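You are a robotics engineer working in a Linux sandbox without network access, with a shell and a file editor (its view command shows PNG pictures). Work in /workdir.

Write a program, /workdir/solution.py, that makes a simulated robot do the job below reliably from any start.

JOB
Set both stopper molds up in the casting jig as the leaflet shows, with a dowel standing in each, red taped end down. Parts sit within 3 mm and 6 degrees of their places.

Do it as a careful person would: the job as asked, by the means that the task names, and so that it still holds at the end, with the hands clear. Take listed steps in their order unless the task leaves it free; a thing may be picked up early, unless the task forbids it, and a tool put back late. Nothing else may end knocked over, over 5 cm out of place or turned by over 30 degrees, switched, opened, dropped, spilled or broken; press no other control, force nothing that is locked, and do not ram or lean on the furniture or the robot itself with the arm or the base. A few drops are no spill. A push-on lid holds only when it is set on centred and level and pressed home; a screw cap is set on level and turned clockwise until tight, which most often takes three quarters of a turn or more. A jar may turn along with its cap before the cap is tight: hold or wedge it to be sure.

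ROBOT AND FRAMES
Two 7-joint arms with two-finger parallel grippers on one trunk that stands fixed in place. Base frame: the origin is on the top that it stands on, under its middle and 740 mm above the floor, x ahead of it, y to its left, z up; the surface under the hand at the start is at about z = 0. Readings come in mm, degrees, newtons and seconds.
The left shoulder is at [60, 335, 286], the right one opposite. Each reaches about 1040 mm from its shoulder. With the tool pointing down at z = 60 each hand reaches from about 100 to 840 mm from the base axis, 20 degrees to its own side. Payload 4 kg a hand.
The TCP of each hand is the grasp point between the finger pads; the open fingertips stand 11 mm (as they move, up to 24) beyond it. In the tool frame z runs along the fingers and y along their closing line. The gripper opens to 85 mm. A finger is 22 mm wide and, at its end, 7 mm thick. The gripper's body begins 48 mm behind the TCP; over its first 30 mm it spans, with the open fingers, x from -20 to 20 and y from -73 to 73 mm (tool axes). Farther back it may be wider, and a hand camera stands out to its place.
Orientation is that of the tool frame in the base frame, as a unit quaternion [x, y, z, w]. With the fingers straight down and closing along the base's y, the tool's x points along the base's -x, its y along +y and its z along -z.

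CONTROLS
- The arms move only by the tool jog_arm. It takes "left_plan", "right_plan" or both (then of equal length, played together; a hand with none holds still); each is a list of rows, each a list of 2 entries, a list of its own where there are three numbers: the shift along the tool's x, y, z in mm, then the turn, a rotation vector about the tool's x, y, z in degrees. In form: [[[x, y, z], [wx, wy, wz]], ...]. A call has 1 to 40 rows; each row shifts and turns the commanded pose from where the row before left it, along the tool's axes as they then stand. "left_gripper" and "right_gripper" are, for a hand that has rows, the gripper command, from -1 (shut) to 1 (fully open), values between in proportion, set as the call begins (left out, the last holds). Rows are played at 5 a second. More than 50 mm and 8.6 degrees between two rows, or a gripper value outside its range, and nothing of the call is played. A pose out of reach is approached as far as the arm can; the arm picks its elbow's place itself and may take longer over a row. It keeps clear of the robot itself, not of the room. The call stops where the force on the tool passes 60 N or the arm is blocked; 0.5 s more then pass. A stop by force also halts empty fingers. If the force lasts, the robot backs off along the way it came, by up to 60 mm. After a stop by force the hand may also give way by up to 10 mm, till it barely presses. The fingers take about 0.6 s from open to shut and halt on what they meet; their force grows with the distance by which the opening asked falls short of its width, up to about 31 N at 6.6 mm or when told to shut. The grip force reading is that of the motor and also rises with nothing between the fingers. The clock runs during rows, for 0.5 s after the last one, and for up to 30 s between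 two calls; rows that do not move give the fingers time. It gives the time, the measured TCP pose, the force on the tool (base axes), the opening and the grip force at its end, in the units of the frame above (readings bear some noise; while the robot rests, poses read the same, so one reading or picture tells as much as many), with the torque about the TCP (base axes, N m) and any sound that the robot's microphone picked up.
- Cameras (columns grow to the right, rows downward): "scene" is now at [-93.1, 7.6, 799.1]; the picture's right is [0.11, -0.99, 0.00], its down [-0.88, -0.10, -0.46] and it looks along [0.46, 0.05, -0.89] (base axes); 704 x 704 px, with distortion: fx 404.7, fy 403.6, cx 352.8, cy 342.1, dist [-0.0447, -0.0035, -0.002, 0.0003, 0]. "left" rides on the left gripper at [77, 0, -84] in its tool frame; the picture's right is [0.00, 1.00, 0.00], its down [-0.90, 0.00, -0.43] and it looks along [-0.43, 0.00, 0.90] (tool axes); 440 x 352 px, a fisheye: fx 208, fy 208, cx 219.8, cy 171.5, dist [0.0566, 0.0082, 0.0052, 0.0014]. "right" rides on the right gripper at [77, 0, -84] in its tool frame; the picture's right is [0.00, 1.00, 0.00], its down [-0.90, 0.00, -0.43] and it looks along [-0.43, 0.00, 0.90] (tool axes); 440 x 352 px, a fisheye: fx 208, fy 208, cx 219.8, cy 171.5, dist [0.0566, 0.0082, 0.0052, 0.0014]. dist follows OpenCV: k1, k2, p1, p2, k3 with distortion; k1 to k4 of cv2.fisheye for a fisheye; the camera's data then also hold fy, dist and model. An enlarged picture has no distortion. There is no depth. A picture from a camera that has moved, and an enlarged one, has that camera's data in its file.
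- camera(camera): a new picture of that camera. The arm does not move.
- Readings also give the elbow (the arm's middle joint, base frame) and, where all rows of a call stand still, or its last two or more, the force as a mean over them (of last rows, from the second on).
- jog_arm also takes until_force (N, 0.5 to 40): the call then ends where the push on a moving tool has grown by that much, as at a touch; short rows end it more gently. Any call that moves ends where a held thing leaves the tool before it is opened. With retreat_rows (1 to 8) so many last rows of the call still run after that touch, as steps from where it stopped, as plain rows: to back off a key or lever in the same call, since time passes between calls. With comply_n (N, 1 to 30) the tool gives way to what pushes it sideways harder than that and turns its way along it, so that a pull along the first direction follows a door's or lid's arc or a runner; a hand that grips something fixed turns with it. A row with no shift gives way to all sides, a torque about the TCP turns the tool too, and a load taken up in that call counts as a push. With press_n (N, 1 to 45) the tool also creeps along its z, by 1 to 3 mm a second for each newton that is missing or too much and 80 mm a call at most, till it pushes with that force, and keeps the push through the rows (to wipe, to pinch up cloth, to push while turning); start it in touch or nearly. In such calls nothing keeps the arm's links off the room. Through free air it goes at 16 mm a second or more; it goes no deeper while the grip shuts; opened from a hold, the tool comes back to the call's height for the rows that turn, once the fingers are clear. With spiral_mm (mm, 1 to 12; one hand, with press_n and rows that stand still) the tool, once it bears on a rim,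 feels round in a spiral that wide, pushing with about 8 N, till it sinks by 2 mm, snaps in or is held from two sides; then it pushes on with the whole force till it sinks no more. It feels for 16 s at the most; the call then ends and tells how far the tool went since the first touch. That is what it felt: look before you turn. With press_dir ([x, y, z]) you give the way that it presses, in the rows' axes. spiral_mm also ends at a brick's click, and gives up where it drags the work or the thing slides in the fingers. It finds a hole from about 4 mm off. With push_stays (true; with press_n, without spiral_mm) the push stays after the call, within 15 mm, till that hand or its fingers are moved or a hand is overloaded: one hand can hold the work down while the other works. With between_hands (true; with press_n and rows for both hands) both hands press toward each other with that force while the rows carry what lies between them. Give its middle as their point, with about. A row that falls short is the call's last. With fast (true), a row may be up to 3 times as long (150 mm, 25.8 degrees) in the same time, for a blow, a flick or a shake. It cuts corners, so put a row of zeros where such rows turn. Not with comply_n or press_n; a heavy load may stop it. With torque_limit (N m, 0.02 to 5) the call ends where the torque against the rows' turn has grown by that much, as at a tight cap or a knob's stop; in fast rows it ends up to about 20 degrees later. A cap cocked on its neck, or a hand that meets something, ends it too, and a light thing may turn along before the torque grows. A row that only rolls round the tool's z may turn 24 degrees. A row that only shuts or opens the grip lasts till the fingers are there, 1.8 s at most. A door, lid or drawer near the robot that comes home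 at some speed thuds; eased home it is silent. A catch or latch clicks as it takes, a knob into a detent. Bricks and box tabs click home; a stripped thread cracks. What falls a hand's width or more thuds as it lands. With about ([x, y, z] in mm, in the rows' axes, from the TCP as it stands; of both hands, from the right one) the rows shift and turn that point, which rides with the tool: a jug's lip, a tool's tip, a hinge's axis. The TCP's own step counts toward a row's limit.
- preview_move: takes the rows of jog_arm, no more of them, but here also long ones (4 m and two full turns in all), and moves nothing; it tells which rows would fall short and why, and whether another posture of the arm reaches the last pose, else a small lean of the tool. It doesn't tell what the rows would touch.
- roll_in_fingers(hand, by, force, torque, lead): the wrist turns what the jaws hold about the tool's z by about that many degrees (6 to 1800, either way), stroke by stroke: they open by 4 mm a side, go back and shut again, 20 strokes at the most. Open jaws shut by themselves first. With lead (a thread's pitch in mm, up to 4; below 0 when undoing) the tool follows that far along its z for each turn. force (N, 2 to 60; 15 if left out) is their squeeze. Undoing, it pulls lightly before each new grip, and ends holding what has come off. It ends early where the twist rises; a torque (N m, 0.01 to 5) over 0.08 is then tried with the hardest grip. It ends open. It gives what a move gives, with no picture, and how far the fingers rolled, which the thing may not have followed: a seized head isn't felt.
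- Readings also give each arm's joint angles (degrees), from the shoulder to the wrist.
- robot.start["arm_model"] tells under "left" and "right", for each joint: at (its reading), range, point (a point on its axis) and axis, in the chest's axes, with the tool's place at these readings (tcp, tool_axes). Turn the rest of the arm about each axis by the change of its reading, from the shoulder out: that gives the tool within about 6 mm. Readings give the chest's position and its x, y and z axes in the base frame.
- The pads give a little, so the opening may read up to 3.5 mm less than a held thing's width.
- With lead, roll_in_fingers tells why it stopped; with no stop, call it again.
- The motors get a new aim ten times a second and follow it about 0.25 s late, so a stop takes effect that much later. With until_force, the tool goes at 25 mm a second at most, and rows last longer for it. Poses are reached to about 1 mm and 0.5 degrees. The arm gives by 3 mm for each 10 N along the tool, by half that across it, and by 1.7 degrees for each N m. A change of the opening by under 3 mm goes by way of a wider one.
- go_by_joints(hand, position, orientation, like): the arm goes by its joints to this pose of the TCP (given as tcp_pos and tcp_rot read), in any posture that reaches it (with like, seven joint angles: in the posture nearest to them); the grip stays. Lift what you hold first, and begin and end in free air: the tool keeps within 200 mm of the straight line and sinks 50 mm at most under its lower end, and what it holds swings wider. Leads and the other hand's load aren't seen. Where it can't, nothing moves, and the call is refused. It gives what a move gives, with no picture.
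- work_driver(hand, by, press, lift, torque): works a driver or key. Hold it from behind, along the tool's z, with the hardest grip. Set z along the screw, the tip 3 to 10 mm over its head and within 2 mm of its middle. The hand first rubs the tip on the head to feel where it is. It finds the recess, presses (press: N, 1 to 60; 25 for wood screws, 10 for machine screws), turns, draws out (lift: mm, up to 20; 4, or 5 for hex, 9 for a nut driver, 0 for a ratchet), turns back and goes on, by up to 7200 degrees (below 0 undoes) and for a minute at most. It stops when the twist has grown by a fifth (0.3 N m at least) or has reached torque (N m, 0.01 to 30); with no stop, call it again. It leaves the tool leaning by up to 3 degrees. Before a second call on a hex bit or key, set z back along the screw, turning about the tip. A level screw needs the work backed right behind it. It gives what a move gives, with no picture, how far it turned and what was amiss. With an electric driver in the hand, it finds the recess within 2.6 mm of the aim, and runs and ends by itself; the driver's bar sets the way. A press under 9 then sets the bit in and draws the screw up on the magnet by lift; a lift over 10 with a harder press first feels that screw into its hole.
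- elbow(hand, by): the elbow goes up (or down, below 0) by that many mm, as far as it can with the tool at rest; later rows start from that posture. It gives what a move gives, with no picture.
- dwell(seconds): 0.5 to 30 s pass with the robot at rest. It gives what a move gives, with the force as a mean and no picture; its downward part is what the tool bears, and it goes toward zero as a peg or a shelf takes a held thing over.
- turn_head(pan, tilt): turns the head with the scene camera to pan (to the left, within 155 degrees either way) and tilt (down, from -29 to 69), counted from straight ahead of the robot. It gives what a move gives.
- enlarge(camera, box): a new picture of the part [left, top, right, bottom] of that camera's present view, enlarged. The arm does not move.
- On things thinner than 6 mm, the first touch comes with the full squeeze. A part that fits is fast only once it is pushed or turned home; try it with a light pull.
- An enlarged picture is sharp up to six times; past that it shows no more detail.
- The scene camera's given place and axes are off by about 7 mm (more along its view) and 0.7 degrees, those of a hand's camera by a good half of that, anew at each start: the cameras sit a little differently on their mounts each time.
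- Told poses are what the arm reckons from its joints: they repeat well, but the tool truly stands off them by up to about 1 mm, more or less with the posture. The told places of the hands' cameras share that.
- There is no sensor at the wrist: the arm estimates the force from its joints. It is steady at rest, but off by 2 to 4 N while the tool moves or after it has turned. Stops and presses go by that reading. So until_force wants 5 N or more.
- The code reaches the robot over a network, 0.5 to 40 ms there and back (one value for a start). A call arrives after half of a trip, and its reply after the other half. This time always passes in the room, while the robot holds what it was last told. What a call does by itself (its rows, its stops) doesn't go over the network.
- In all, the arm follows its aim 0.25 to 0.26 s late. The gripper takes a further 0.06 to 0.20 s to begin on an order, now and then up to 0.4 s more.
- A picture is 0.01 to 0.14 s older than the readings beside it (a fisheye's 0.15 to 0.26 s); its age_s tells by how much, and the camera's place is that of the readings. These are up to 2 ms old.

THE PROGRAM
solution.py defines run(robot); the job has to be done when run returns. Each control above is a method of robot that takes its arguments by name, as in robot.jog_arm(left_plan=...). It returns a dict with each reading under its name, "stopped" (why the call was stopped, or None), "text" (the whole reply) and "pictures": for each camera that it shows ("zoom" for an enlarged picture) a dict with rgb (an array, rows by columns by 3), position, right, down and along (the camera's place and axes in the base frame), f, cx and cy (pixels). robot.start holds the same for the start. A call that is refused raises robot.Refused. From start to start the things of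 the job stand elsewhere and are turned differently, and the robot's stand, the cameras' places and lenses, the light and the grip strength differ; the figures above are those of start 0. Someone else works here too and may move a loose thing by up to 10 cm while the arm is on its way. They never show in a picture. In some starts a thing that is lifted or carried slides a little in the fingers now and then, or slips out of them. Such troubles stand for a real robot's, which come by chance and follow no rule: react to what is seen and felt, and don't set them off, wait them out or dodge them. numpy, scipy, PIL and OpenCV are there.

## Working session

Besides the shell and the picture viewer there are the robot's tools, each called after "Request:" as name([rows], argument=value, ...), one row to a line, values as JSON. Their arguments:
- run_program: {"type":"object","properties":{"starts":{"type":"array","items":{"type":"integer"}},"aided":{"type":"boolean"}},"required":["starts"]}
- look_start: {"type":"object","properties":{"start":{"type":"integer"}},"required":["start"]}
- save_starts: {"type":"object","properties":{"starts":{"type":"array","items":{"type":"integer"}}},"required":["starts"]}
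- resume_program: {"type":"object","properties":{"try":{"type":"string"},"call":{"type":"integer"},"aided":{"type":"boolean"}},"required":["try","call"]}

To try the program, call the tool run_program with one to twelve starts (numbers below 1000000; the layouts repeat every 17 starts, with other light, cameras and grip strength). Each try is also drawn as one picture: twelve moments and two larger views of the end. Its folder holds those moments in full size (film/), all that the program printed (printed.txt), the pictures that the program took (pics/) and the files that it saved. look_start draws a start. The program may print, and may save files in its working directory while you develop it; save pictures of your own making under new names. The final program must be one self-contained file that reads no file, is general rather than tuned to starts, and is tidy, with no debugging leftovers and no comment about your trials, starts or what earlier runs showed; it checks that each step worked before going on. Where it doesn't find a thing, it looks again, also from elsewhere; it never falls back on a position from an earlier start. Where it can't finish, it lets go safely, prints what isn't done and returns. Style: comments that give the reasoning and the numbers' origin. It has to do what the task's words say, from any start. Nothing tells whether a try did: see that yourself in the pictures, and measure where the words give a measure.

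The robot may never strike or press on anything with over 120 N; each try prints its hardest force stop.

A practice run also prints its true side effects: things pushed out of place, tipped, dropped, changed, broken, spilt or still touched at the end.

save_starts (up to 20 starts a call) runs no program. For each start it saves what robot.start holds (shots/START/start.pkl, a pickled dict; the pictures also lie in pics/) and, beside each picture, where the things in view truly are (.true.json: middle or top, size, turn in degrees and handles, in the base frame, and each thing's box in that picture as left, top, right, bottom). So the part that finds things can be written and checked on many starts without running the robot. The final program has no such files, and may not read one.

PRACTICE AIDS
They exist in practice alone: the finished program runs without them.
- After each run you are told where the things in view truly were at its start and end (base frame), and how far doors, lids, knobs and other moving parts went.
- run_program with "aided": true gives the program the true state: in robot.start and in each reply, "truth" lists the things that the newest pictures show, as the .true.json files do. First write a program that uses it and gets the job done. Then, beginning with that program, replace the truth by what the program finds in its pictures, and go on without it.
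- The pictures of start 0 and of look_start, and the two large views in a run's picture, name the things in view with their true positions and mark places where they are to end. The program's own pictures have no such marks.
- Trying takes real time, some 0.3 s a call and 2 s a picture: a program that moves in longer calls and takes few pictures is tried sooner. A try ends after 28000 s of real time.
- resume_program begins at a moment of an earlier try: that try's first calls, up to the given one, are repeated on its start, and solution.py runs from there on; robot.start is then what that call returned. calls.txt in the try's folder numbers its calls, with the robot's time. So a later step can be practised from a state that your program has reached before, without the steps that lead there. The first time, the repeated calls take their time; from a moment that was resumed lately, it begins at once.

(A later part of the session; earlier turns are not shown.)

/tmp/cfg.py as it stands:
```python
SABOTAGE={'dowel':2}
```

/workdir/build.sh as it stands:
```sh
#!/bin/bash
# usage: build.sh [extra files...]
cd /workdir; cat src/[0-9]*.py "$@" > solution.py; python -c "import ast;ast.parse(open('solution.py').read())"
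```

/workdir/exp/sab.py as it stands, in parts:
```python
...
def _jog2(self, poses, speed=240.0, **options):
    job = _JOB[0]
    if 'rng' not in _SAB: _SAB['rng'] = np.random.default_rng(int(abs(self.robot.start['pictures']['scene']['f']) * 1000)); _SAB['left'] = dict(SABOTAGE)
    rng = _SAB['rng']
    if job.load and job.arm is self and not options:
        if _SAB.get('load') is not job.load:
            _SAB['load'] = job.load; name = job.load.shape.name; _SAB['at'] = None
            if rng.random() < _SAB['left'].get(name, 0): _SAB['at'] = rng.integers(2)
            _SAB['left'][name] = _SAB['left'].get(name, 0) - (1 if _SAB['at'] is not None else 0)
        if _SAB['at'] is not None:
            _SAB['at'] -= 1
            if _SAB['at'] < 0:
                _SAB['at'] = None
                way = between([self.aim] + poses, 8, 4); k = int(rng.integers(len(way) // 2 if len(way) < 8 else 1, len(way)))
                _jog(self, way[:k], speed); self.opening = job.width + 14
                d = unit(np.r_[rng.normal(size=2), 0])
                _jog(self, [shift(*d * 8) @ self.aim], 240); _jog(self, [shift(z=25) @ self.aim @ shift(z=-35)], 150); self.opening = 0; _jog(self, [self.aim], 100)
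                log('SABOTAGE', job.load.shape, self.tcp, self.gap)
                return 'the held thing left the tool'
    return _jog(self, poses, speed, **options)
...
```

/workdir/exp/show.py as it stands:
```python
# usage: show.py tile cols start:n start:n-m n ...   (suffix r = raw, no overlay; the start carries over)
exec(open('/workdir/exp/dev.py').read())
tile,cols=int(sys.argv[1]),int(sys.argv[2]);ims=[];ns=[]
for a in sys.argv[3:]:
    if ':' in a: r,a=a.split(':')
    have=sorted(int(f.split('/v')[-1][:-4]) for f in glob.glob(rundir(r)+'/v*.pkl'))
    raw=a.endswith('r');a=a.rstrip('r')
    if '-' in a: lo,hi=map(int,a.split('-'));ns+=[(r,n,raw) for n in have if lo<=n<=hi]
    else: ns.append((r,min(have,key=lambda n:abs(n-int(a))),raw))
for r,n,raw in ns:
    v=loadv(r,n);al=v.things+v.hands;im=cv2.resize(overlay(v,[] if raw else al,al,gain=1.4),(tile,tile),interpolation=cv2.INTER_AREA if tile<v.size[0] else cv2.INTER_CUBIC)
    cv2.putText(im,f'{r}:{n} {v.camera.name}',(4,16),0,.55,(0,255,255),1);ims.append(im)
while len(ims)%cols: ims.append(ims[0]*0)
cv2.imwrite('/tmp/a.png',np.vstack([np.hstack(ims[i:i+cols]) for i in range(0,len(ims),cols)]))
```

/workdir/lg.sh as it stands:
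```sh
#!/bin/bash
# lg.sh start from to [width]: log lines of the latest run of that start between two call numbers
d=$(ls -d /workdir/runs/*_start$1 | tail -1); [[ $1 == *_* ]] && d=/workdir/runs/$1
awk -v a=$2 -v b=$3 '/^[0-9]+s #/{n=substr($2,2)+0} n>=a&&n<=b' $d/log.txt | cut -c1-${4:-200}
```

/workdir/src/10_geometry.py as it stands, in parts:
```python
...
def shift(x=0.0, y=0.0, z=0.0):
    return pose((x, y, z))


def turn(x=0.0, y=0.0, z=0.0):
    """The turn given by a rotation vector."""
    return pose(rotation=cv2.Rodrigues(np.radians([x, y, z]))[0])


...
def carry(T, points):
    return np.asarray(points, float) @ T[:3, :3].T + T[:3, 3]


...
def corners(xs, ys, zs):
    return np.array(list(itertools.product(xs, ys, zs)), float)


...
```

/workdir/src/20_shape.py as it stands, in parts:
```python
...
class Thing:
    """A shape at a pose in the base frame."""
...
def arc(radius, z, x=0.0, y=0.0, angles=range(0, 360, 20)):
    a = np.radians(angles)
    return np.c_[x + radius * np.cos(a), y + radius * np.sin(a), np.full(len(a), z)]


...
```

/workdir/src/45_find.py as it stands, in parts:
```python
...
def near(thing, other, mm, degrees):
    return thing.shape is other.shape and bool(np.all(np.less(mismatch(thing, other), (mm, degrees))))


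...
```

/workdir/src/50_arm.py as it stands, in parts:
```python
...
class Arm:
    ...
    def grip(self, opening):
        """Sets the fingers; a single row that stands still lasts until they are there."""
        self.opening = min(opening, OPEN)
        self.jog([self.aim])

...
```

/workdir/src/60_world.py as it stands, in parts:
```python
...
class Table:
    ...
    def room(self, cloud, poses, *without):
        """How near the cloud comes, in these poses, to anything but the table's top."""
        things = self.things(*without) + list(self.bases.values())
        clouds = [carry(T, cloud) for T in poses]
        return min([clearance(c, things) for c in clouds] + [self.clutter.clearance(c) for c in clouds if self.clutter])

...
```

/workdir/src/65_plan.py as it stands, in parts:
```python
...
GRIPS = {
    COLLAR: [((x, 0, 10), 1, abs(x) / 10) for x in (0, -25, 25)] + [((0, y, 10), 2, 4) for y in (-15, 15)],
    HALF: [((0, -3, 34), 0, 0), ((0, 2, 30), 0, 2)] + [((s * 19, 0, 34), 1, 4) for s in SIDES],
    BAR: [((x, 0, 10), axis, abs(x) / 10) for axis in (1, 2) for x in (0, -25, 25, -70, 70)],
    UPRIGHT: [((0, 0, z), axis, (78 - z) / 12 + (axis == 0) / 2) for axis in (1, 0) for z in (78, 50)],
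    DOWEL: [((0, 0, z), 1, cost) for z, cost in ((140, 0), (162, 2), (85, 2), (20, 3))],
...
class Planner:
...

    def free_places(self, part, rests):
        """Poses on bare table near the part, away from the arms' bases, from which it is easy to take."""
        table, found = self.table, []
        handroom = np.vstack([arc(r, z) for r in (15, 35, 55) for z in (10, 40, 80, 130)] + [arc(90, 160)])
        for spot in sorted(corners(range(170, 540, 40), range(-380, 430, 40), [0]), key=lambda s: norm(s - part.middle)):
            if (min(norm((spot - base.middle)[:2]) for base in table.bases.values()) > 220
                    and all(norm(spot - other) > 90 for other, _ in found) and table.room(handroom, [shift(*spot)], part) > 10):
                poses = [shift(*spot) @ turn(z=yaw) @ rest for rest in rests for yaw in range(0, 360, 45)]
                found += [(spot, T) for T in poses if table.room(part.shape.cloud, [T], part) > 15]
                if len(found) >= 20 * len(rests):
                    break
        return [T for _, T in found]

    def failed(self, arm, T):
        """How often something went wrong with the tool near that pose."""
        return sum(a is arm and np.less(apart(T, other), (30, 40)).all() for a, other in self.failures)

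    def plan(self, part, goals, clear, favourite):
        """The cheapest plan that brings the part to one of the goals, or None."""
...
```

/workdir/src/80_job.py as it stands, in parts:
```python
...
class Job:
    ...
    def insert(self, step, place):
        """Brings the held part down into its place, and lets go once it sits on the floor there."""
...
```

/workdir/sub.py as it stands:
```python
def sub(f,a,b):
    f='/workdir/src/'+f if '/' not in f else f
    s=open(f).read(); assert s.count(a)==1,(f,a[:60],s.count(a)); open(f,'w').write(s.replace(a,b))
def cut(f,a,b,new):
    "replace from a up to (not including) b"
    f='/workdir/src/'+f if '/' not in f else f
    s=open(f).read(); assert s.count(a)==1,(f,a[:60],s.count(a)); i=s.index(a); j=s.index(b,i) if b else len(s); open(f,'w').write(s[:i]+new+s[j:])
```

```bash
cd /workdir; cat > /tmp/ed.py <<'E'
import sys; sys.path.insert(0,'/workdir')
from sub import *
cut('65_plan.py','    def free_places(self','    def failed(self','''    def free_places(self, part, rests):
        """Other poses on bare table near the part, away from the arms' bases, with room round its grip."""
        table, shape, found = self.table, part.shape, []
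        handroom = np.vstack([arc(r, z) for r in (15, 35, 55) for z in (10, 40, 80, 130)] + [arc(90, 160)])
        rests = [shift(*-carry(rest, GRIPS[shape][0][0])[:2]) @ rest for rest in rests]
        spots = corners(range(170, 540, 40), range(-380, 390, 40), [0])
        for spot in sorted(spots, key=lambda spot: norm(spot - part.middle)):
            if (min(norm((spot - base.middle)[:2]) for base in table.bases.values()) > 220
                    and all(norm(spot - other) > 90 for other, _ in found)
                    and table.room(handroom, [shift(*spot)], part) > 10):
                poses = [shift(*spot) @ turn(z=yaw) @ rest for rest in rests for yaw in range(0, 360, 45)]
                found += [(spot, T) for T in poses
                          if table.room(shape.cloud, [T], part) > 15 and not near(part, Thing(shape, T), 40, 30)]
                if len(found) >= 20 * len(rests):
                    break
        return [T for _, T in found]

''')
sub('exp/sab.py',"_SAB['at'] = rng.integers(2)","_SAB['at'] = 1")
E
python /tmp/ed.py; echo "SABOTAGE={'dowel':1,'collar':1,'bridge bar':1,'upright':1,'mold half':1.4}" > /tmp/cfg.py; ./build.sh exp/log.py exp/sab.py /tmp/cfg.py
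```

```text
(no output)
```

Request:
run_program(starts=[14,16,2,3], aided=true)

```text
start 14: the program ran to its end; ended at 1081 s after 614 calls; force stops 0; side effects: none; picture: runs/026_start14/film.png
truly, at the start (base frame, mm): mold half middle [339.0, 297.0, 23.0], turned 60.0 degrees; mold half middle [427.0, 28.0, 23.0], turned -157.0 degrees; mold half middle [429.0, 287.0, 23.0], turned -87.0 degrees; mold half middle [161.0, 248.0, 23.0], turned -171.0 degrees; mold collar middle [233.0, 456.0, 10.0], turned -150.0 degrees; upright middle [236.0, -297.0, 62.0], turned 10.0 degrees; taped dowel middle [300.0, -135.0, 89.0], turned -90.0 degrees; upright middle [439.0, -53.0, 62.0], turned -110.0 degrees; taped dowel middle [300.0, -215.0, 89.0], turned -90.0 degrees; bridge bar middle [188.0, -31.0, 10.0], turned 101.0 degrees; leaflet middle [575.0, 71.0, 133.0], turned -89.0 degrees; brass post middle [342.0, -340.0, 93.0], turned -90.0 degrees; short stem middle [298.0, -360.0, 35.0], turned -90.0 degrees; long stem middle [342.0, -380.0, 55.0], turned -90.0 degrees
truly, at the end (base frame, mm): mold half middle [274.0, 128.0, 33.0], turned -90.0 degrees; mold half middle [296.0, 129.0, 33.0], turned 90.0 degrees; mold half middle [296.0, 32.0, 33.0], turned 88.0 degrees; mold half middle [420.0, 253.0, 25.0], turned 64.0 degrees; mold collar middle [233.0, 456.0, 10.0], turned -150.0 degrees; upright middle [236.0, -297.0, 62.0], turned 10.0 degrees; taped dowel middle [300.0, -135.0, 89.0], turned -90.0 degrees; upright middle [439.0, -53.0, 62.0], turned -110.0 degrees; taped dowel middle [300.0, -215.0, 89.0], turned -90.0 degrees; bridge bar middle [188.0, -31.0, 10.0], turned 101.0 degrees; red scrap tray middle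 [280.0, 830.0, 13.0], turned -90.0 degrees; walnut base middle [285.0, -660.0, 13.0], turned -90.0 degrees; amber pane middle [420.0, 845.0, 52.0], turned -90.0 degrees; raindrop middle [193.0, -574.0, 18.0], turned -90.0 degrees; thumb nut middle [417.0, 1028.0, 131.0], turned -90.0 degrees; lantern roof middle [365.0, 1080.0, 138.0], turned -90.0 degrees
left rear mold half: the part left the fingers
left rear mold half: the part left the fingers
left front mold half: the part is not where the hand expected it
right front mold half: the part is not where the hand expected it
right front mold half: the part is not where the hand expected it
right front mold half: the part is not where the hand expected it
right front mold half: the part is not where the hand expected it
right front mold half: the part is not where the hand expected it
right front mold half: the part is not where the hand expected it
right front mold half: the part is not where the hand expected it
right front mold half: the part is not where the hand expected it
right front mold half: the part is not where the hand expected it
Stopping: the right front mold half could not be set.
Not done: right front mold half, collar, left upright, right upright, bridge bar, left dowel, right dowel.

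start 16: the program ran to its end; ended at 1144 s after 762 calls; force stops 0; side effects: none; picture: runs/026_start16/film.png
truly, at the start (base frame, mm): mold half middle [118.0, 254.0, 23.0], turned -140.0 degrees; mold half middle [421.0, -116.0, 23.0], turned 118.0 degrees; mold half middle [167.0, 180.0, 23.0], turned 8.0 degrees; mold half middle [330.0, 278.0, 23.0], turned 166.0 degrees; mold collar middle [574.0, 314.0, 10.0], turned 11.0 degrees; upright middle [169.0, -59.0, 62.0], turned -1.0 degrees; taped dowel middle [350.0, -235.0, 89.0], turned -90.0 degrees; upright middle [275.0, -392.0, 62.0], turned 148.0 degrees; taped dowel middle [350.0, -315.0, 89.0], turned -90.0 degrees; bridge bar middle [241.0, -32.0, 10.0], turned -90.0 degrees; leaflet middle [607.0, 34.0, 133.0], turned -86.0 degrees; brass post middle [392.0, -440.0, 93.0], turned -90.0 degrees; long stem middle [392.0, -480.0, 55.0], turned -90.0 degrees; short stem middle [348.0, -460.0, 35.0], turned -90.0 degrees; long stem middle [392.0, -520.0, 55.0], turned -90.0 degrees; short stem middle [348.0, -500.0, 35.0], turned -90.0 degrees
truly, at the end (base frame, mm): mold half middle [324.0, -68.0, 33.0], turned -90.0 degrees; mold half middle [346.0, 28.0, 33.0], turned 90.0 degrees; mold half middle [324.0, 28.0, 33.0], turned -90.0 degrees; mold half middle [346.0, -68.0, 33.0], turned 90.0 degrees; mold collar middle [335.0, -20.0, 34.0], turned -90.0 degrees; upright middle [335.0, -138.0, 72.0], turned 90.0 degrees; taped dowel middle [334.0, 28.0, 107.0], turned 28.0 degrees; upright middle [335.0, 98.0, 72.0], turned -90.0 degrees; taped dowel middle [335.0, -68.0, 107.0], turned -90.0 degrees; bridge bar middle [334.0, -20.0, 120.0], turned 90.0 degrees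; raindrop middle [243.0, -674.0, 18.0], turned -90.0 degrees; walnut base middle [335.0, -760.0, 13.0], turned -90.0 degrees; raindrop middle [243.0, -618.0, 18.0], turned -90.0 degrees; lantern roof middle [415.0, 980.0, 138.0], turned -90.0 degrees; red scrap tray middle [330.0, 730.0, 13.0], turned -90.0 degrees; thumb nut middle [467.0, 928.0, 131.0], turned -90.0 degrees
left rear mold half: the part left the fingers
left front mold half: the part left the fingers
collar: the part left the fingers
left upright: the part left the fingers
right upright: the part left the fingers
right upright: the part left the fingers
bridge bar: the part left the fingers
left dowel: the part left the fingers
All ten parts are seen at their places.

start 2: the program ran to its end; ended at 1171 s after 777 calls; force stops 0; side effects: none; picture: runs/026_start2/film.png
truly, at the start (base frame, mm): mold half middle [135.0, 218.0, 23.0], turned -25.0 degrees; mold half middle [149.0, -26.0, 23.0], turned -81.0 degrees; mold half middle [453.0, 256.0, 23.0], turned 113.0 degrees; mold half middle [282.0, 401.0, 23.0], turned 56.0 degrees; mold collar middle [349.0, 241.0, 10.0], turned 105.0 degrees; upright middle [466.0, -62.0, 62.0], turned 141.0 degrees; taped dowel middle [350.0, -235.0, 89.0], turned -90.0 degrees; upright middle [209.0, -373.0, 62.0], turned -18.0 degrees; taped dowel middle [350.0, -315.0, 89.0], turned -90.0 degrees; bridge bar middle [240.0, -25.0, 10.0], turned -85.0 degrees; leaflet middle [608.0, -53.0, 133.0], turned -89.0 degrees; brass post middle [392.0, -440.0, 93.0], turned -90.0 degrees; long stem middle [392.0, -480.0, 55.0], turned -90.0 degrees; short stem middle [348.0, -460.0, 35.0], turned -90.0 degrees; long stem middle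 [392.0, -520.0, 55.0], turned -90.0 degrees; short stem middle [348.0, -500.0, 35.0], turned -90.0 degrees
truly, at the end (base frame, mm): mold half middle [346.0, -68.0, 33.0], turned 90.0 degrees; mold half middle [324.0, -68.0, 33.0], turned -90.0 degrees; mold half middle [324.0, 29.0, 33.0], turned -90.0 degrees; mold half middle [346.0, 29.0, 33.0], turned 90.0 degrees; mold collar middle [336.0, -19.0, 34.0], turned -90.0 degrees; upright middle [335.0, 99.0, 72.0], turned -90.0 degrees; taped dowel middle [350.0, -235.0, 89.0], turned -90.0 degrees; upright middle [335.0, -138.0, 72.0], turned 90.0 degrees; taped dowel middle [350.0, -315.0, 89.0], turned -90.0 degrees; bridge bar middle [450.0, 179.0, 10.0], turned -90.0 degrees; raindrop middle [243.0, -674.0, 18.0], turned -90.0 degrees; walnut base middle [335.0, -760.0, 13.0], turned -90.0 degrees; raindrop middle [243.0, -618.0, 18.0], turned -90.0 degrees; red scrap tray middle [330.0, 730.0, 13.0], turned -90.0 degrees; lantern frame middle [415.0, 980.0, 107.0], turned -90.0 degrees; amber pane middle [415.0, 928.0, 56.0], turned 0.0 degrees
left rear mold half: the part left the fingers
right front mold half: the part left the fingers
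collar: the part left the fingers
left upright: the part left the fingers
bridge bar: the part left the fingers
left rear mold half: the part is not where the hand expected it
Stopping: the left rear mold half could not be set.
Not done: left rear mold half, left front mold half, bridge bar, left dowel, right dowel.

start 3: the program ran to its end; ended at 1215 s after 837 calls; force stops 0; side effects: none; picture: runs/026_start3/film.png
truly, at the start (base frame, mm): mold half middle [242.0, 258.0, 23.0], turned 17.0 degrees; mold half middle [489.0, 331.0, 23.0], turned 32.0 degrees; mold half middle [257.0, 125.0, 23.0], turned -70.0 degrees; mold half middle [208.0, 406.0, 23.0], turned -31.0 degrees; mold collar middle [366.0, 270.0, 10.0], turned -113.0 degrees; upright middle [427.0, -16.0, 62.0], turned 91.0 degrees; taped dowel middle [350.0, -235.0, 89.0], turned -90.0 degrees; upright middle [480.0, -294.0, 62.0], turned -140.0 degrees; taped dowel middle [350.0, -315.0, 89.0], turned -90.0 degrees; bridge bar middle [165.0, -49.0, 10.0], turned 83.0 degrees; brass post middle [392.0, -440.0, 93.0], turned -90.0 degrees; leaflet middle [581.0, 24.0, 133.0], turned -92.0 degrees; long stem middle [392.0, -480.0, 55.0], turned -90.0 degrees; short stem middle [348.0, -460.0, 35.0], turned -90.0 degrees; long stem middle [392.0, -520.0, 55.0], turned -90.0 degrees; short stem middle [348.0, -500.0, 35.0], turned -90.0 degrees
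truly, at the end (base frame, mm): mold half middle [480.0, -373.0, 25.0], turned -116.0 degrees; mold half middle [346.0, -68.0, 33.0], turned 90.0 degrees; mold half middle [346.0, 28.0, 33.0], turned 90.0 degrees; mold half middle [324.0, 28.0, 33.0], turned -90.0 degrees; mold collar middle [366.0, 270.0, 10.0], turned -113.0 degrees; upright middle [427.0, -16.0, 62.0], turned 91.0 degrees; taped dowel middle [350.0, -235.0, 89.0], turned -90.0 degrees; upright middle [480.0, -294.0, 62.0], turned -140.0 degrees; taped dowel middle [350.0, -315.0, 89.0], turned -90.0 degrees; bridge bar middle [165.0, -49.0, 10.0], turned 83.0 degrees; raindrop middle [243.0, -674.0, 18.0], turned -90.0 degrees; walnut base middle [335.0, -760.0, 13.0], turned -90.0 degrees; raindrop middle [243.0, -618.0, 18.0], turned -90.0 degrees; red scrap tray middle [330.0, 730.0, 13.0], turned -90.0 degrees; brass post middle [392.0, -560.0, 93.0], turned -90.0 degrees; raindrop middle [243.0, -562.0, 18.0], turned -90.0 degrees
left rear mold half: the part left the fingers
left front mold half: the part left the fingers
left front mold half: the arm was stopped (stopped in row 5 (left hand): the arm was blocked (forearm on something outside); the commanded pose is now the measured one)
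right front mold half: the part is not where the hand expected it
Stopping: the right front mold half could not be set.
Not done: right front mold half, collar, left upright, right upright, bridge bar, left dowel, right dowel.
```

```bash
cd /workdir; grep "choose\|look_at\|anyhow\|!\|SABO\|in_hand" runs/026_start14/log.txt | cut -c1-200 | sed -n '1,400p' | awk '/ #(2[3-9][0-9]|3[0-9][0-9]|4[0-3][0-9]) /' | head -48
```

```text
413s #233 look_at -> <mold half [366.5 302.0 24.2] yaw 44.9 up [0 -0 1]> q0.96 f0.99 e248 (0.3)
417s #236 look_at -> <mold half [366.1 302.1 23.7] yaw 44.9 up [0 -0 1]> q0.94 f0.99 e198 (0.3)
427s #243 in_hand -> <mold half [273.4 129.4 106.9] yaw -89.7 up [-0 0.02 1]> q0.92 f1.00 e185 (2.8)
433s #247 in_hand -> <mold half [273.0 128.6 84.4] yaw -90.2 up [0.01 -0 1]> q0.94 f1.00 e191 (2.6)
448s #260 in_hand -> <mold half [273.1 128.3 45.7] yaw -90.5 up [0.01 -0.02 1]> q0.93 f1.00 e160 (2.6)
458s #267 choose -> Plan(right <mold half [226.3 266.9 24.7] yaw 16.6 up [1 0 0]> tcp [216.2 254.8 54.2] lean 45/45 cam 50/-135 w 22 gc 4.7 open 42 cost 18.2) (3.7)
484s #277 look_at -> <mold half [226.4 266.5 26.3] yaw -126.5 up [1 -0 0.01]> q0.95 f0.98 e134 (0.3)
486s #279 ! attempt Trouble('the part is not where the hand expected it')
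509s #297   anyhow <mold half [273.5 128.1 33.9] yaw -90.0 up [0 -0.02 1]> q0.79 f0.83 e172
509s #297 choose -> Plan(right <mold half [226.2 266.9 24.7] yaw 14.5 up [1 0 0]> tcp [216.2 254.8 54.1] lean 45/45 cam -130/90 w 22 gc 4.7 open 42 cost 18.7) (4.7)
531s #304 look_at -> <mold half [227.8 268.2 25.2] yaw 52.2 up [1 0 -0.01]> q0.99 f1.00 e129 (0.3)
533s #306 ! attempt Trouble('the part is not where the hand expected it')
556s #324   anyhow <mold half [274.1 128.1 34.2] yaw -89.9 up [-0 0.01 1]> q0.81 f0.85 e175
556s #324 choose -> Plan(left <mold half [226.2 266.9 24.7] yaw 16.1 up [1 0 0]> tcp [212.6 250.4 48.5] lean 45/45 cam -130/90 w 22 gc 4.7 open 42 cost 18.8) (3.2)
589s #334 look_at -> <mold half [224.4 267.3 26.7] yaw 49.4 up [1 0 0.01]> q0.86 f0.99 e171 (0.4)
594s #337 look_at -> <mold half [225.3 272.2 23.4] yaw -120.6 up [0.03 0 -1]> q0.94 f1.00 e161 (0.3)
597s #339 ! attempt Trouble('the part is not where the hand expected it')
619s #358   anyhow <mold half [274.2 128.2 34.0] yaw -89.9 up [-0 0.01 1]> q0.84 f0.84 e178
619s #358 choose -> Plan(right <mold half [226.3 267.0 24.7] yaw 12.7 up [1 0 0]> tcp [216.3 254.8 54.1] lean 45/45 cam 50/-45 w 22 gc 4.7 open 42 cost 19.0) (3.2)
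641s #365 look_at -> <mold half [226.4 266.7 26.1] yaw -120.4 up [1 -0 0.01]> q0.94 f0.98 e130 (0.3)
643s #367 ! attempt Trouble('the part is not where the hand expected it')
665s #385   anyhow <mold half [273.8 128.0 34.4] yaw -89.8 up [-0 0.01 1]> q0.84 f0.88 e193
665s #385 choose -> Plan(left <mold half [226.2 266.9 24.7] yaw 4.1 up [1 0 0]> tcp [211.8 249.4 61.1] lean 45/45 cam -130/-90 w 22 gc 7.1 open 42 cost 19.1) (1.7)
682s #392 look_at -> <mold half [227.7 269.2 26.0] yaw -123.9 up [-1 -0 -0.01]> q0.99 f1.00 e127 (0.3)
684s #394 ! attempt Trouble('the part is not where the hand expected it')
706s #412   anyhow <mold half [274.2 128.2 34.2] yaw -89.9 up [-0 0.01 1]> q0.81 f0.83 e182
706s #412 choose -> Plan(right <mold half [226.2 266.9 24.7] yaw 21.2 up [1 0 0]> tcp [219.2 258.5 54.5] lean 0/0 cam -130/-0 w 22 gc 4.0 open 42 cost 9.1) (2.9)
727s #419 look_at -> <mold half [225.1 265.0 26.9] yaw 43.8 up [-1 0 -0.01]> q0.85 f0.99 e139 (0.4)
729s #421 ! attempt Trouble('the part is not where the hand expected it')
```

```bash
cd /workdir; ./lg.sh 14 260 304 170 | grep -v travel | grep -v "confirm <[cubd]"; python exp/show.py 330 5 14:266 274 277 288-292 304 334 337r 392
```

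```text
448s #260 in_hand -> <mold half [273.1 128.3 45.7] yaw -90.5 up [0.01 -0.02 1]> q0.93 f1.00 e160 (2.6)
448s #260 hold changed [0.56 0.08 0.11 0.46 0.72 0.32]
453s #261 STOPPED stopped in row 1 (left hand): it sank and bears again, or is held from two sides; the commanded pose is now the measured one
453s #261 spiral [0.11 0.15 -0.26 0.07 -0.31 0.28]
454s #262 lowered -4 True [0.1 0.05 -0.26 0.07 -0.31 0.17] [1 46.0 -62.0 132.0 65.0 44.0 69.0]
458s #267 in place? <mold half [273.5 128.1 33.7] yaw -90.0 up [0 -0.01 1]> q0.86 f0.88 e226 [0.89 0.48]
458s #267 > attempt right front mold half
458s #267 choose -> Plan(right <mold half [226.3 266.9 24.7] yaw 16.6 up [1 0 0]> tcp [216.2 254.8 54.2] lean 45/45 cam 50/-135 w 22 gc 4.7 open 42 cost 18.2) (3.7)
482s #274   confirm <mold half [226.3 266.9 24.7] yaw 16.6 up [1 0 0]> <mold half [225.9 266.4 24.9] yaw -138.2 up [1 -0 -0]> q1.00 f0.98 e24
484s #277 look_at -> <mold half [226.4 266.5 26.3] yaw -126.5 up [1 -0 0.01]> q0.95 f0.98 e134 (0.3)
486s #279 ! attempt Trouble('the part is not where the hand expected it')
486s #279 > survey
495s #286   placed <mold half [273.1 128.1 33.8] yaw -90.1 up [0 -0.02 1]> q0.79 f0.41 e80 [0.33 0.8]
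495s #287   confirm <mold half [226.3 266.9 24.7] yaw 16.6 up [1 0 0]> <mold half [226.2 266.9 24.7] yaw 14.5 up [1 0 0]> q0.90 f0.96 e82
495s #288   confirm <mold half [273.5 128.1 33.7] yaw -90.0 up [0 -0.01 1]> <mold half [272.7 127.9 34.6] yaw -90.1 up [0.01 -0.02 1]> q0.76 f0.41 e77
495s #288 > inspect mold half [273.5 128.1 0]
509s #297   anyhow <mold half [273.5 128.1 33.9] yaw -90.0 up [0 -0.02 1]> q0.79 f0.83 e172
509s #297 > attempt right front mold half
509s #297 choose -> Plan(right <mold half [226.2 266.9 24.7] yaw 14.5 up [1 0 0]> tcp [216.2 254.8 54.1] lean 45/45 cam -130/90 w 22 gc 4.7 open 42 cost 18.7) (4.7)
529s #301   confirm <mold half [226.2 266.9 24.7] yaw 14.5 up [1 0 0]> <mold half [226.1 266.2 24.9] yaw -61.3 up [1 0 -0]> q0.97 f0.99 e18
531s #304 look_at -> <mold half [227.8 268.2 25.2] yaw 52.2 up [1 0 -0.01]> q0.99 f1.00 e129 (0.3)
```

View /tmp/a.png

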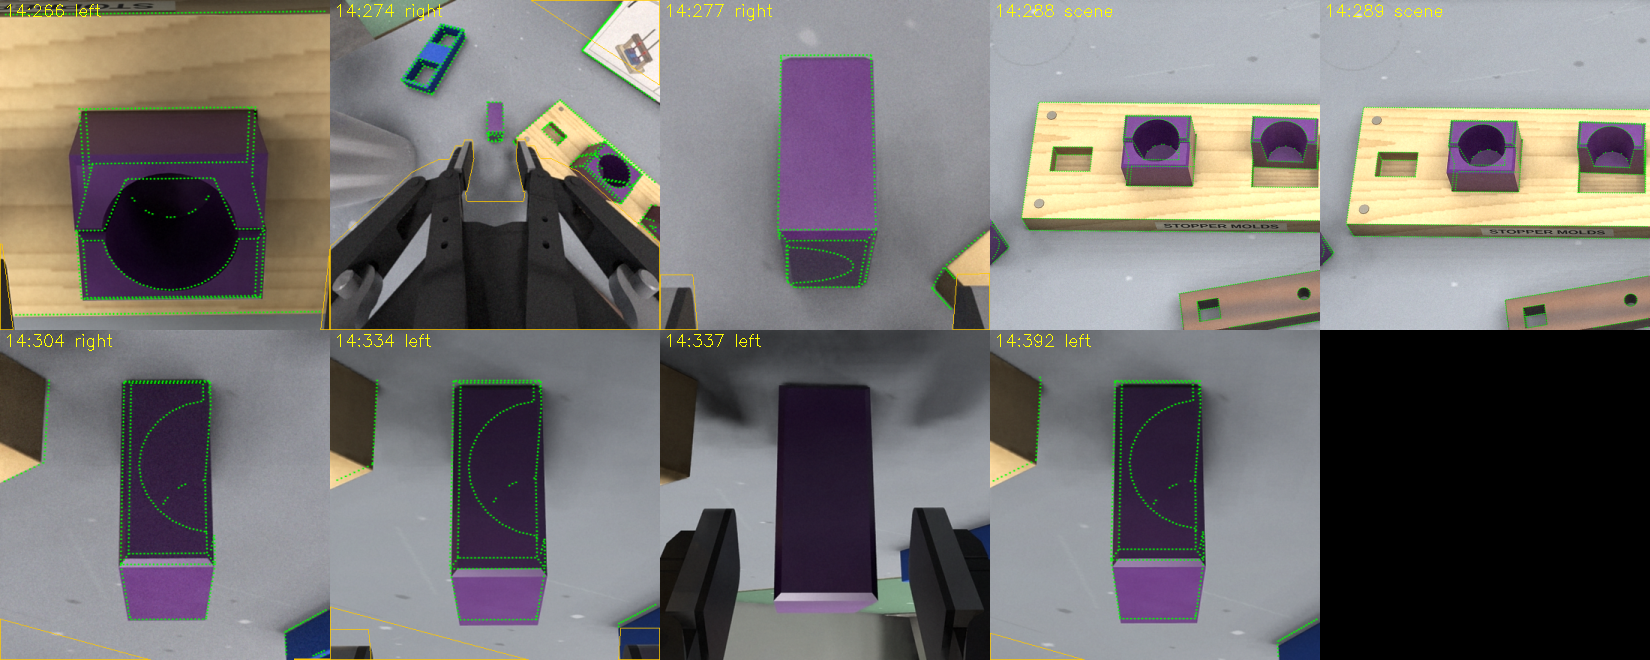

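```bash
cd /workdir; grep "choose\|look_at\|!\|SABO\|in_hand" runs/026_start14/log.txt | cut -c1-200 | tail -12; echo; n=$(grep -n "SABOTAGE bridge" runs/026_start2/log.txt | cut -d: -f1); tail -n +$n runs/026_start2/log.txt | grep -v "travel\|confirm <dow\|hold ch\|lowered" | head -44 | cut -c1-190; grep "look_at -> <upright" runs/026_start{2,16}/log.txt | grep -v " 1\]>" | cut -c1-140
```

```text
833s #479 ! attempt Trouble('the part is not where the hand expected it')
856s #498 choose -> Plan(right <mold half [226.2 266.9 24.7] yaw 26.2 up [1 0 0]> tcp [219.2 258.5 58.5] lean 0/0 cam 50/135 w 22 gc 5.0 open 42 cost 10.0) (2.4)
888s #508 look_at -> <mold half [226.6 267.1 26.1] yaw 142.2 up [1 -0 -0]> q0.94 f0.99 e123 (0.4)
893s #511 look_at -> <mold half [226.4 266.7 25.9] yaw 119.1 up [1 -0 0]> q0.94 f1.00 e123 (0.3)
901s #518 in_hand -> <mold half [279.3 305.8 64.2] yaw -38.8 up [1 0 -0.04]> q0.86 f0.99 e141 (2.0)
934s #540 choose -> Plan(left <mold half [279.8 306.0 24.9] yaw 31.6 up [1 -0 0]> tcp [274.1 311.8 54.3] lean 15/15 cam 135/135 w 22 gc 4.0 open 42 cost 7.4) (1.9)
967s #550 look_at -> <mold half [281.3 305.2 24.8] yaw 144.7 up [-1 0 0]> q0.91 f0.99 e136 (0.3)
969s #552 ! attempt Trouble('the part is not where the hand expected it')
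993s #571 choose -> Plan(left <mold half [279.8 305.9 24.9] yaw 37.3 up [1 -0 0]> tcp [274.0 311.7 54.3] lean 15/15 cam -44/-45 w 22 gc 4.0 open 42 cost 7.4) (2.0)
1022s #580 look_at -> <mold half [279.2 305.7 25.9] yaw 146.1 up [1 0 -0]> q0.97 f1.00 e119 (0.3)
1027s #583 look_at -> <mold half [279.0 306.3 25.9] yaw -162.9 up [1 0 -0]> q0.99 f1.00 e107 (0.3)
1033s #590 in_hand -> <mold half [419.9 254.0 63.6] yaw -158.0 up [1 0.02 -0.01]> q0.91 f0.99 e148 (1.8)

702s #456 SABOTAGE bridge bar T([303.3 -18.3 259.8] cam 48 lean 0) 0
703s #457 ! attempt Trouble('the part left the fingers')
703s #457 > survey
709s #462   placed <mold half [346.1 27.9 33.3] yaw 89.8 up [-0 0 1]> q0.46 f0.23 e15 [0.41 0.12]
709s #465   placed <mold half [323.1 28.0 34.6] yaw -90.3 up [-0 -0.01 1]> q0.30 f0.38 e-8 [0.35 0.79]
709s #469   confirm <mold half [346.2 28.3 33.2] yaw 89.9 up [-0 0 1]> <mold half [346.1 27.8 33.6] yaw 89.6 up [-0 -0 1]> q0.47 f0.24 e10
709s #470   confirm <mold half [323.1 27.7 34.5] yaw -89.9 up [0.01 -0.01 1]> <mold half [323.2 28.0 34.8] yaw -90.5 up [-0 -0.01 1]> q0.31 f0.39 e-7
709s #471   candidate <bridge bar [303.6 -14.14 16.51] yaw 44.0 up [0.02 0.05 -1]> q0.68 f0.98 e99
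709s #472   candidate <bridge bar [249.4 -636.5 10.04] yaw -179.9 up [-0 0 1]> q0.61 f0.99 e40
709s #473   candidate <bridge bar [306.5 -16.42 15.95] yaw 43.6 up [0 1 0]> q0.66 f0.97 e78
709s #473 > inspect mold half [346.2 28.3 0]
724s #482   anyhow <mold half [346.2 25.9 32.7] yaw 6.8 up [-1 0.06 -0.01]> q0.53 f0.87 e57
724s #482 > inspect mold half [323.1 27.7 0]
724s #482 > inspect bridge bar [335.1 16.52 20.0]
752s #493   anyhow <bridge bar [290.0 -9.53 54.9] yaw -129.5 up [-0.29 -0.32 -0.9]> q0.96 f1.00 e539
752s #493 > inspect bridge bar [335.1 16.97 20.0]
752s #493 > inspect bridge bar [249.5 -76.8 20.0]
752s #493 > inspect bridge bar [249.7 -77.7 20.0]
752s #493 > inspect bridge bar [216.3 -95.1 20.0]
752s #493 > inspect bridge bar [302.4 -19.22 0]
752s #493 > attempt left rear mold half
752s #493 choose -> Plan(left <bridge bar [290.0 -9.53 54.9] yaw -129.5 up [-0.29 -0.32 -0.9]> tcp [281.3 -9.52 73.0] lean 26/0 cam -129/90 w 32 gc 1.0 open 52 cost 5.8) (4.6)
772s #497   confirm <bridge bar [290.0 -9.53 54.9] yaw -129.5 up [-0.29 -0.32 -0.9]> <bridge bar [289.7 -9.79 55.4] yaw -129.7 up [-0.29 -0.31 -0.91]> q0.97 f0.99 e103
774s #500 look_at -> <bridge bar [290.1 -9.52 54.8] yaw -129.6 up [-0.29 -0.34 -0.89]> q0.97 f0.99 e159 (0.1)
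779s #503 look_at -> <bridge bar [290.0 -9.21 54.8] yaw -129.5 up [-0.29 -0.34 -0.89]> q0.99 f1.00 e104 (0.1)
782s #505 > set_down T([450.0 180.0 20.0] cam 90 lean 0)
794s #511 in_hand -> <bridge bar [450.2 179.8 48.7] yaw 89.8 up [0.01 0.02 -1]> q0.97 f1.00 e379 (2.4)
803s #515 > survey
810s #525   confirm <bridge bar [449.8 179.7 9.95] yaw 90.3 up [-0 -0 -1]> <bridge bar [450.0 179.8 9.33] yaw 90.3 up [0 0 -1]> q0.99 f1.00 e316
810s #526   candidate <mold half [352.2 28.1 23.4] yaw 89.9 up [-0 0 1]> q0.83 f0.99 e69
810s #527   candidate <mold half [352.6 27.9 23.3] yaw 89.6 up [-0 -0 1]> q0.78 f0.99 e48
810s #527 > inspect mold half [353.0 30.2 20.0]
823s #536   anyhow <mold half [334.8 29.5 40.5] yaw 89.6 up [0 -0.99 -0.12]> q0.95 f0.98 e189
823s #536 > inspect mold half [353.8 32.3 20.0]
823s #536 > attempt left rear mold half
823s #536 choose -> Drag(left <mold half [334.8 29.5 40.5] yaw 89.6 up [0 -0.99 -0.12]> T([333.5 29.5 75.0] cam -90 lean 0) [-100.0 0.76 0]) (1.8)
840s #540 look_at -> <mold half [335.7 32.6 35.7] yaw 89.9 up [-0.01 -1 -0.01]> q0.98 f0.98 e129 (0.4)
846s #542 > survey
852s #551   confirm <bridge bar [450.0 179.8 9.33] yaw 90.3 up [0 0 -1]> <bridge bar [450.2 180.1 10.01] yaw 90.4 up [0 0 -1]> q1.00 f1.00 e76
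852s #552   confirm <mold half [335.7 32.6 35.7] yaw 89.9 up [-0.01 -1 -0.01]> <mold half [337.9 28.8 36.8] yaw 90.2 up [0 -1 -0.02]> q0.65 f0.99 e52
852s #552 > attempt left rear mold half
852s #552 choose -> Drag(left <mold half [336.6 29.0 41.8] yaw 89.8 up [-0.01 1 -0.01]> T([325.7 29.1 76.5] cam -90 lean 0) [-100.0 0.39 0]) (1.9)
863s #556 look_at -> <mold half [335.2 33.0 37.4] yaw 90.2 up [-0.02 -1 -0]> q0.96 f0.95 e183 (0.4)
864s #557 > survey
runs/026_start16/log.txt:658s #430 look_at -> <upright [146.8 -10.83 10.88] yaw -63.2 up [0 1 -0]> q0.85 f1.00 e111 (0.2)
runs/026_start16/log.txt:663s #433 look_at -> <upright [146.6 -10.8 10.82] yaw -63.3 up [-0 1 -0]> q0.84 f1.00 e114 (0.2)
runs/026_start16/log.txt:701s #462 look_at -> <upright [421.9 208.6 10.15] yaw -134.7 up [-0 1 0.01]> q0.98 f1.00 e169 (0.2)
runs/026_start16/log.txt:706s #465 look_at -> <upright [422.3 208.6 10.25] yaw -134.8 up [-0 1 0]> q0.99 f1.00 e181 (0.2)
runs/026_start16/log.txt:728s #487 look_at -> <upright [429.0 221.1 10.11] yaw -134.9 up [-0 1 -0]> q0.98 f1.00 e123 (0.1)
runs/026_start16/log.txt:733s #490 look_at -> <upright [428.7 221.3 10.18] yaw -134.9 up [-0 1 -0]> q0.96 f1.00 e117 (0.1)
```

```bash
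cd /workdir; python exp/show.py 440 4 2:462 482 536 540 16:430 462 487r 14:337r
```

```text
(no output)
```

View /tmp/a.png

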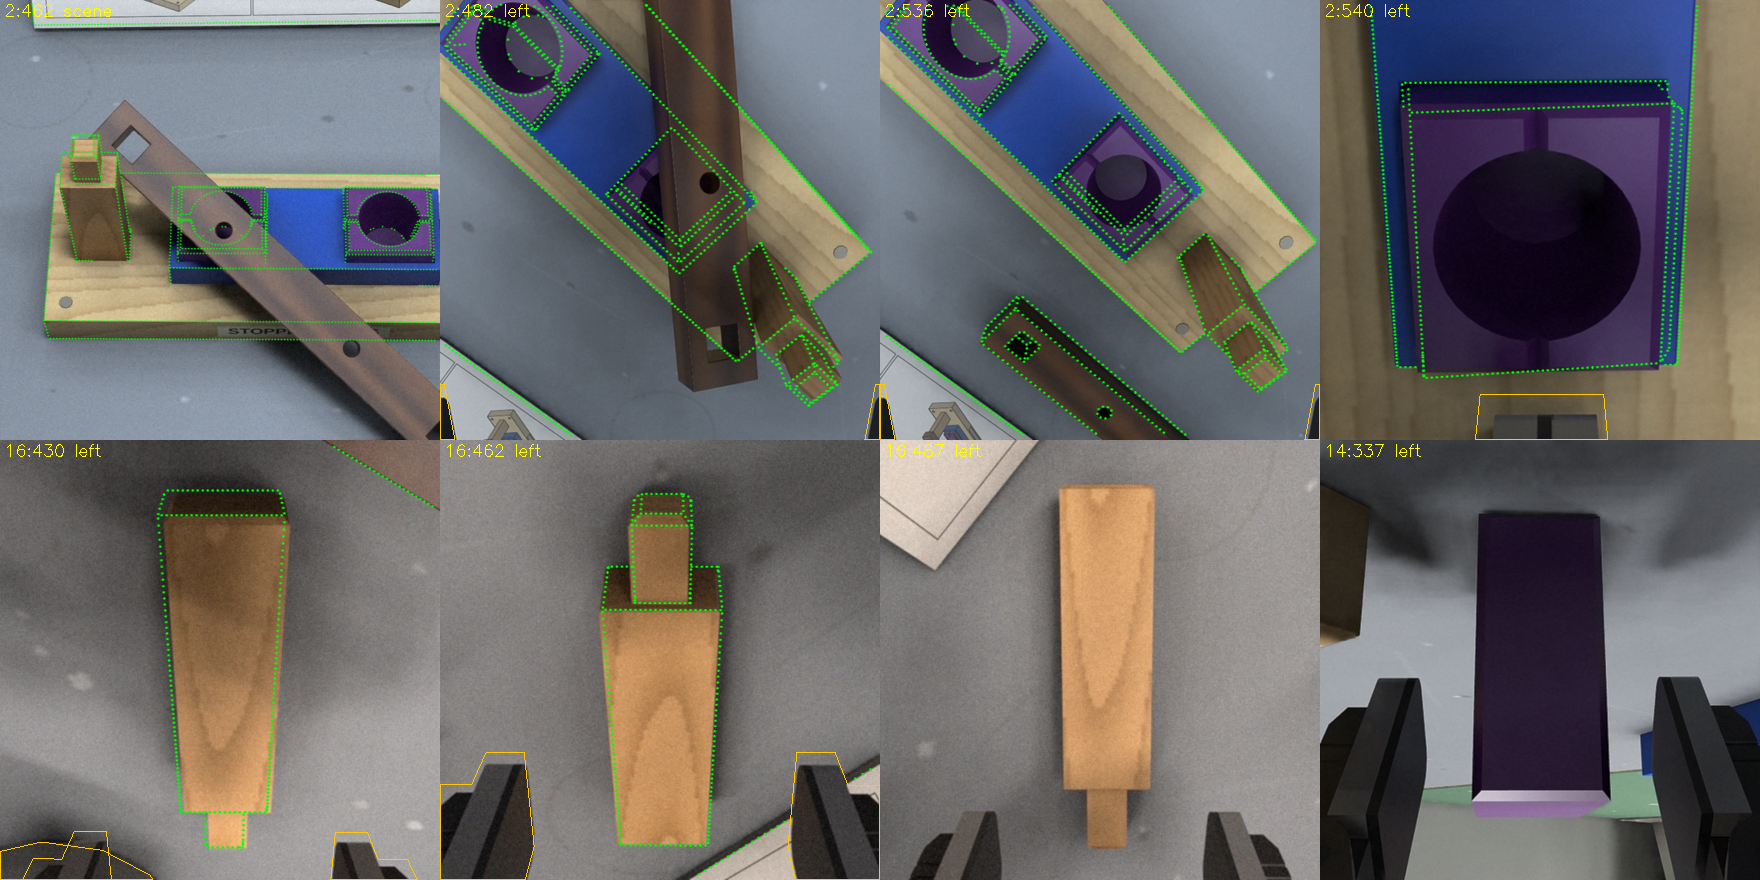

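```bash
cd /workdir; n=$(grep -n "blocked" runs/026_start3/log.txt | head -1| cut -d: -f1); tail -n +$((n-12)) runs/026_start3/log.txt | grep -v "confirm <[cubd]\|hold ch\|lowered" | head -20 | cut -c1-190; echo; grep "choose\|look_at\|!" runs/026_start3/log.txt | cut -c1-200 | tail -42 | head -16
```

```text
318s #195 choose -> Plan(left <mold half [416.4 221.6 25.0] yaw 94.1 up [1 0 0]> tcp [430.2 210.6 53.5] lean 15/75 cam -39/-90 w 22 gc 4.7 open 42 cost 16.9) (5.4)
318s #195 > travel T([458.3 188.5 188.8] cam -39 lean 15)
337s #199   confirm <mold half [416.4 221.6 25.0] yaw 94.1 up [1 0 0]> <mold half [417.9 223.2 24.9] yaw -162.5 up [1 -0 0]> q1.00 f1.00 e34
337s #199   confirm <mold half [306.8 86.1 48.1] yaw -161.7 up [1 0.01 -0]> <mold half [305.8 86.1 48.8] yaw 137.9 up [1 0 -0.01]> q0.90 f0.90 e37
339s #202 look_at -> <mold half [417.7 222.8 26.6] yaw -13.6 up [1 0 -0]> q0.82 f1.00 e173 (0.3)
344s #205 look_at -> <mold half [417.8 222.8 26.0] yaw 134.5 up [1 0 0]> q0.83 f1.00 e179 (0.3)
347s #207 > set_down T([487.0 340.0 0] cam 90 lean 180)
347s #207 > travel T([486.2 369.5 80.6] cam -90 lean 75)
353s #212 in_hand -> <mold half [486.2 338.8 61.6] yaw 90.5 up [-0.01 -0.01 1]> q0.97 f0.99 e275 (1.8)
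361s #216 STOPPED stopped in row 5 (left hand): the arm was blocked (forearm on something outside); the commanded pose is now the measured one
361s #216 ! set_down Trouble('the arm was stopped (stopped in row 5 (left hand): the arm was blocked (forearm on something outside); the commanded pose is now the measured one)')
361s #216 ! attempt Trouble('the arm was stopped (stopped in row 5 (left hand): the arm was blocked (forearm on something outside); the commanded pose is now the measured one)')
361s #216 > survey
361s #216 > travel T([150.0 790.0 380.0] cam -30 lean 0)
366s #222   confirm <mold half [306.8 86.1 48.1] yaw -161.7 up [1 0.01 -0]> <mold half [307.1 86.0 48.1] yaw -168.3 up [1 0.01 -0]> q0.90 f0.98 e15
366s #223   confirm <mold half [487.6 338.5 22.4] yaw 89.6 up [-0 -0 1]> <mold half [486.6 337.4 22.9] yaw 89.4 up [0 0 1]> q0.98 f1.00 e147
366s #223 > attempt left front mold half
366s #223 choose -> Plan(right <mold half [306.8 86.1 48.1] yaw -161.7 up [1 0.01 -0]> tcp [300.9 95.5 77.9] lean 1/0 cam 121/-90 w 22 gc 4.0 open 42 cost 4.8) (22.1)
366s #223 > travel T([299.5 95.0 217.9] cam 121 lean 1)
398s #227   confirm <mold half [306.8 86.1 48.1] yaw -161.7 up [1 0.01 -0]> <mold half [305.6 84.8 48.0] yaw -108.8 up [1 0.01 0.01]> q0.97 f0.98 e30

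697s #440 look_at -> <mold half [495.2 -369.6 25.6] yaw 56.5 up [1 -0 0.01]> q0.93 f0.98 e132 (0.3)
701s #443 look_at -> <mold half [495.1 -369.7 25.5] yaw 57.4 up [1 -0 0.01]> q0.91 f1.00 e127 (0.3)
721s #462 choose -> Plan(right <mold half [485.7 -370.7 24.9] yaw -61.2 up [1 0 -0.01]> tcp [485.9 -381.9 54.6] lean 1/0 cam -90/-135 w 22 gc 4.0 open 42 cost 5.8) (3.8)
735s #469 look_at -> <mold half [486.2 -368.0 26.0] yaw 32.9 up [1 0.01 0]> q0.85 f0.99 e160 (0.3)
739s #472 look_at -> <mold half [486.5 -367.4 25.3] yaw 24.9 up [1 0.01 0]> q0.76 f0.99 e145 (0.3)
762s #492 choose -> Plan(right <mold half [495.0 -372.0 24.7] yaw -8.7 up [1 0 0]> tcp [487.3 -379.8 54.5] lean 0/0 cam 45/90 w 22 gc 4.0 open 42 cost 5.3) (2.5)
773s #499 look_at -> <mold half [495.8 -370.7 25.7] yaw 64.3 up [1 -0 0.01]> q0.92 f0.97 e130 (0.3)
777s #502 look_at -> <mold half [496.0 -370.6 25.4] yaw 55.9 up [1 -0 0.01]> q0.90 f1.00 e125 (0.3)
798s #522 choose -> Plan(right <mold half [485.6 -370.2 24.6] yaw -0.4 up [1 0 0]> tcp [485.4 -381.2 54.4] lean 0/0 cam -91/-135 w 22 gc 4.0 open 42 cost 5.7) (3.6)
812s #529 look_at -> <mold half [486.3 -367.7 26.0] yaw 32.5 up [1 0.01 0]> q0.88 f0.99 e168 (0.3)
816s #532 look_at -> <mold half [486.3 -367.3 25.6] yaw 38.3 up [1 0.01 0]> q0.83 f0.99 e160 (0.2)
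838s #551 choose -> Plan(right <mold half [494.6 -372.6 24.7] yaw -11.4 up [1 0 0]> tcp [486.9 -380.4 54.5] lean 0/0 cam 45/90 w 22 gc 4.0 open 42 cost 5.3) (2.6)
849s #558 look_at -> <mold half [495.6 -371.3 26.1] yaw 60.0 up [1 -0 0.01]> q0.92 f0.97 e131 (0.3)
853s #561 look_at -> <mold half [495.8 -371.0 25.5] yaw 59.8 up [1 -0 0.01]> q0.84 f1.00 e114 (0.3)
873s #580 choose -> Plan(right <mold half [486.7 -370.0 24.8] yaw -64.0 up [1 0 -0.01]> tcp [486.9 -381.3 54.6] lean 0/0 cam -90/-135 w 22 gc 4.0 open 42 cost 5.8) (4.1)
888s #587 look_at -> <mold half [487.3 -367.2 26.0] yaw 26.2 up [1 0.01 0]> q0.82 f1.00 e159 (0.3)
```

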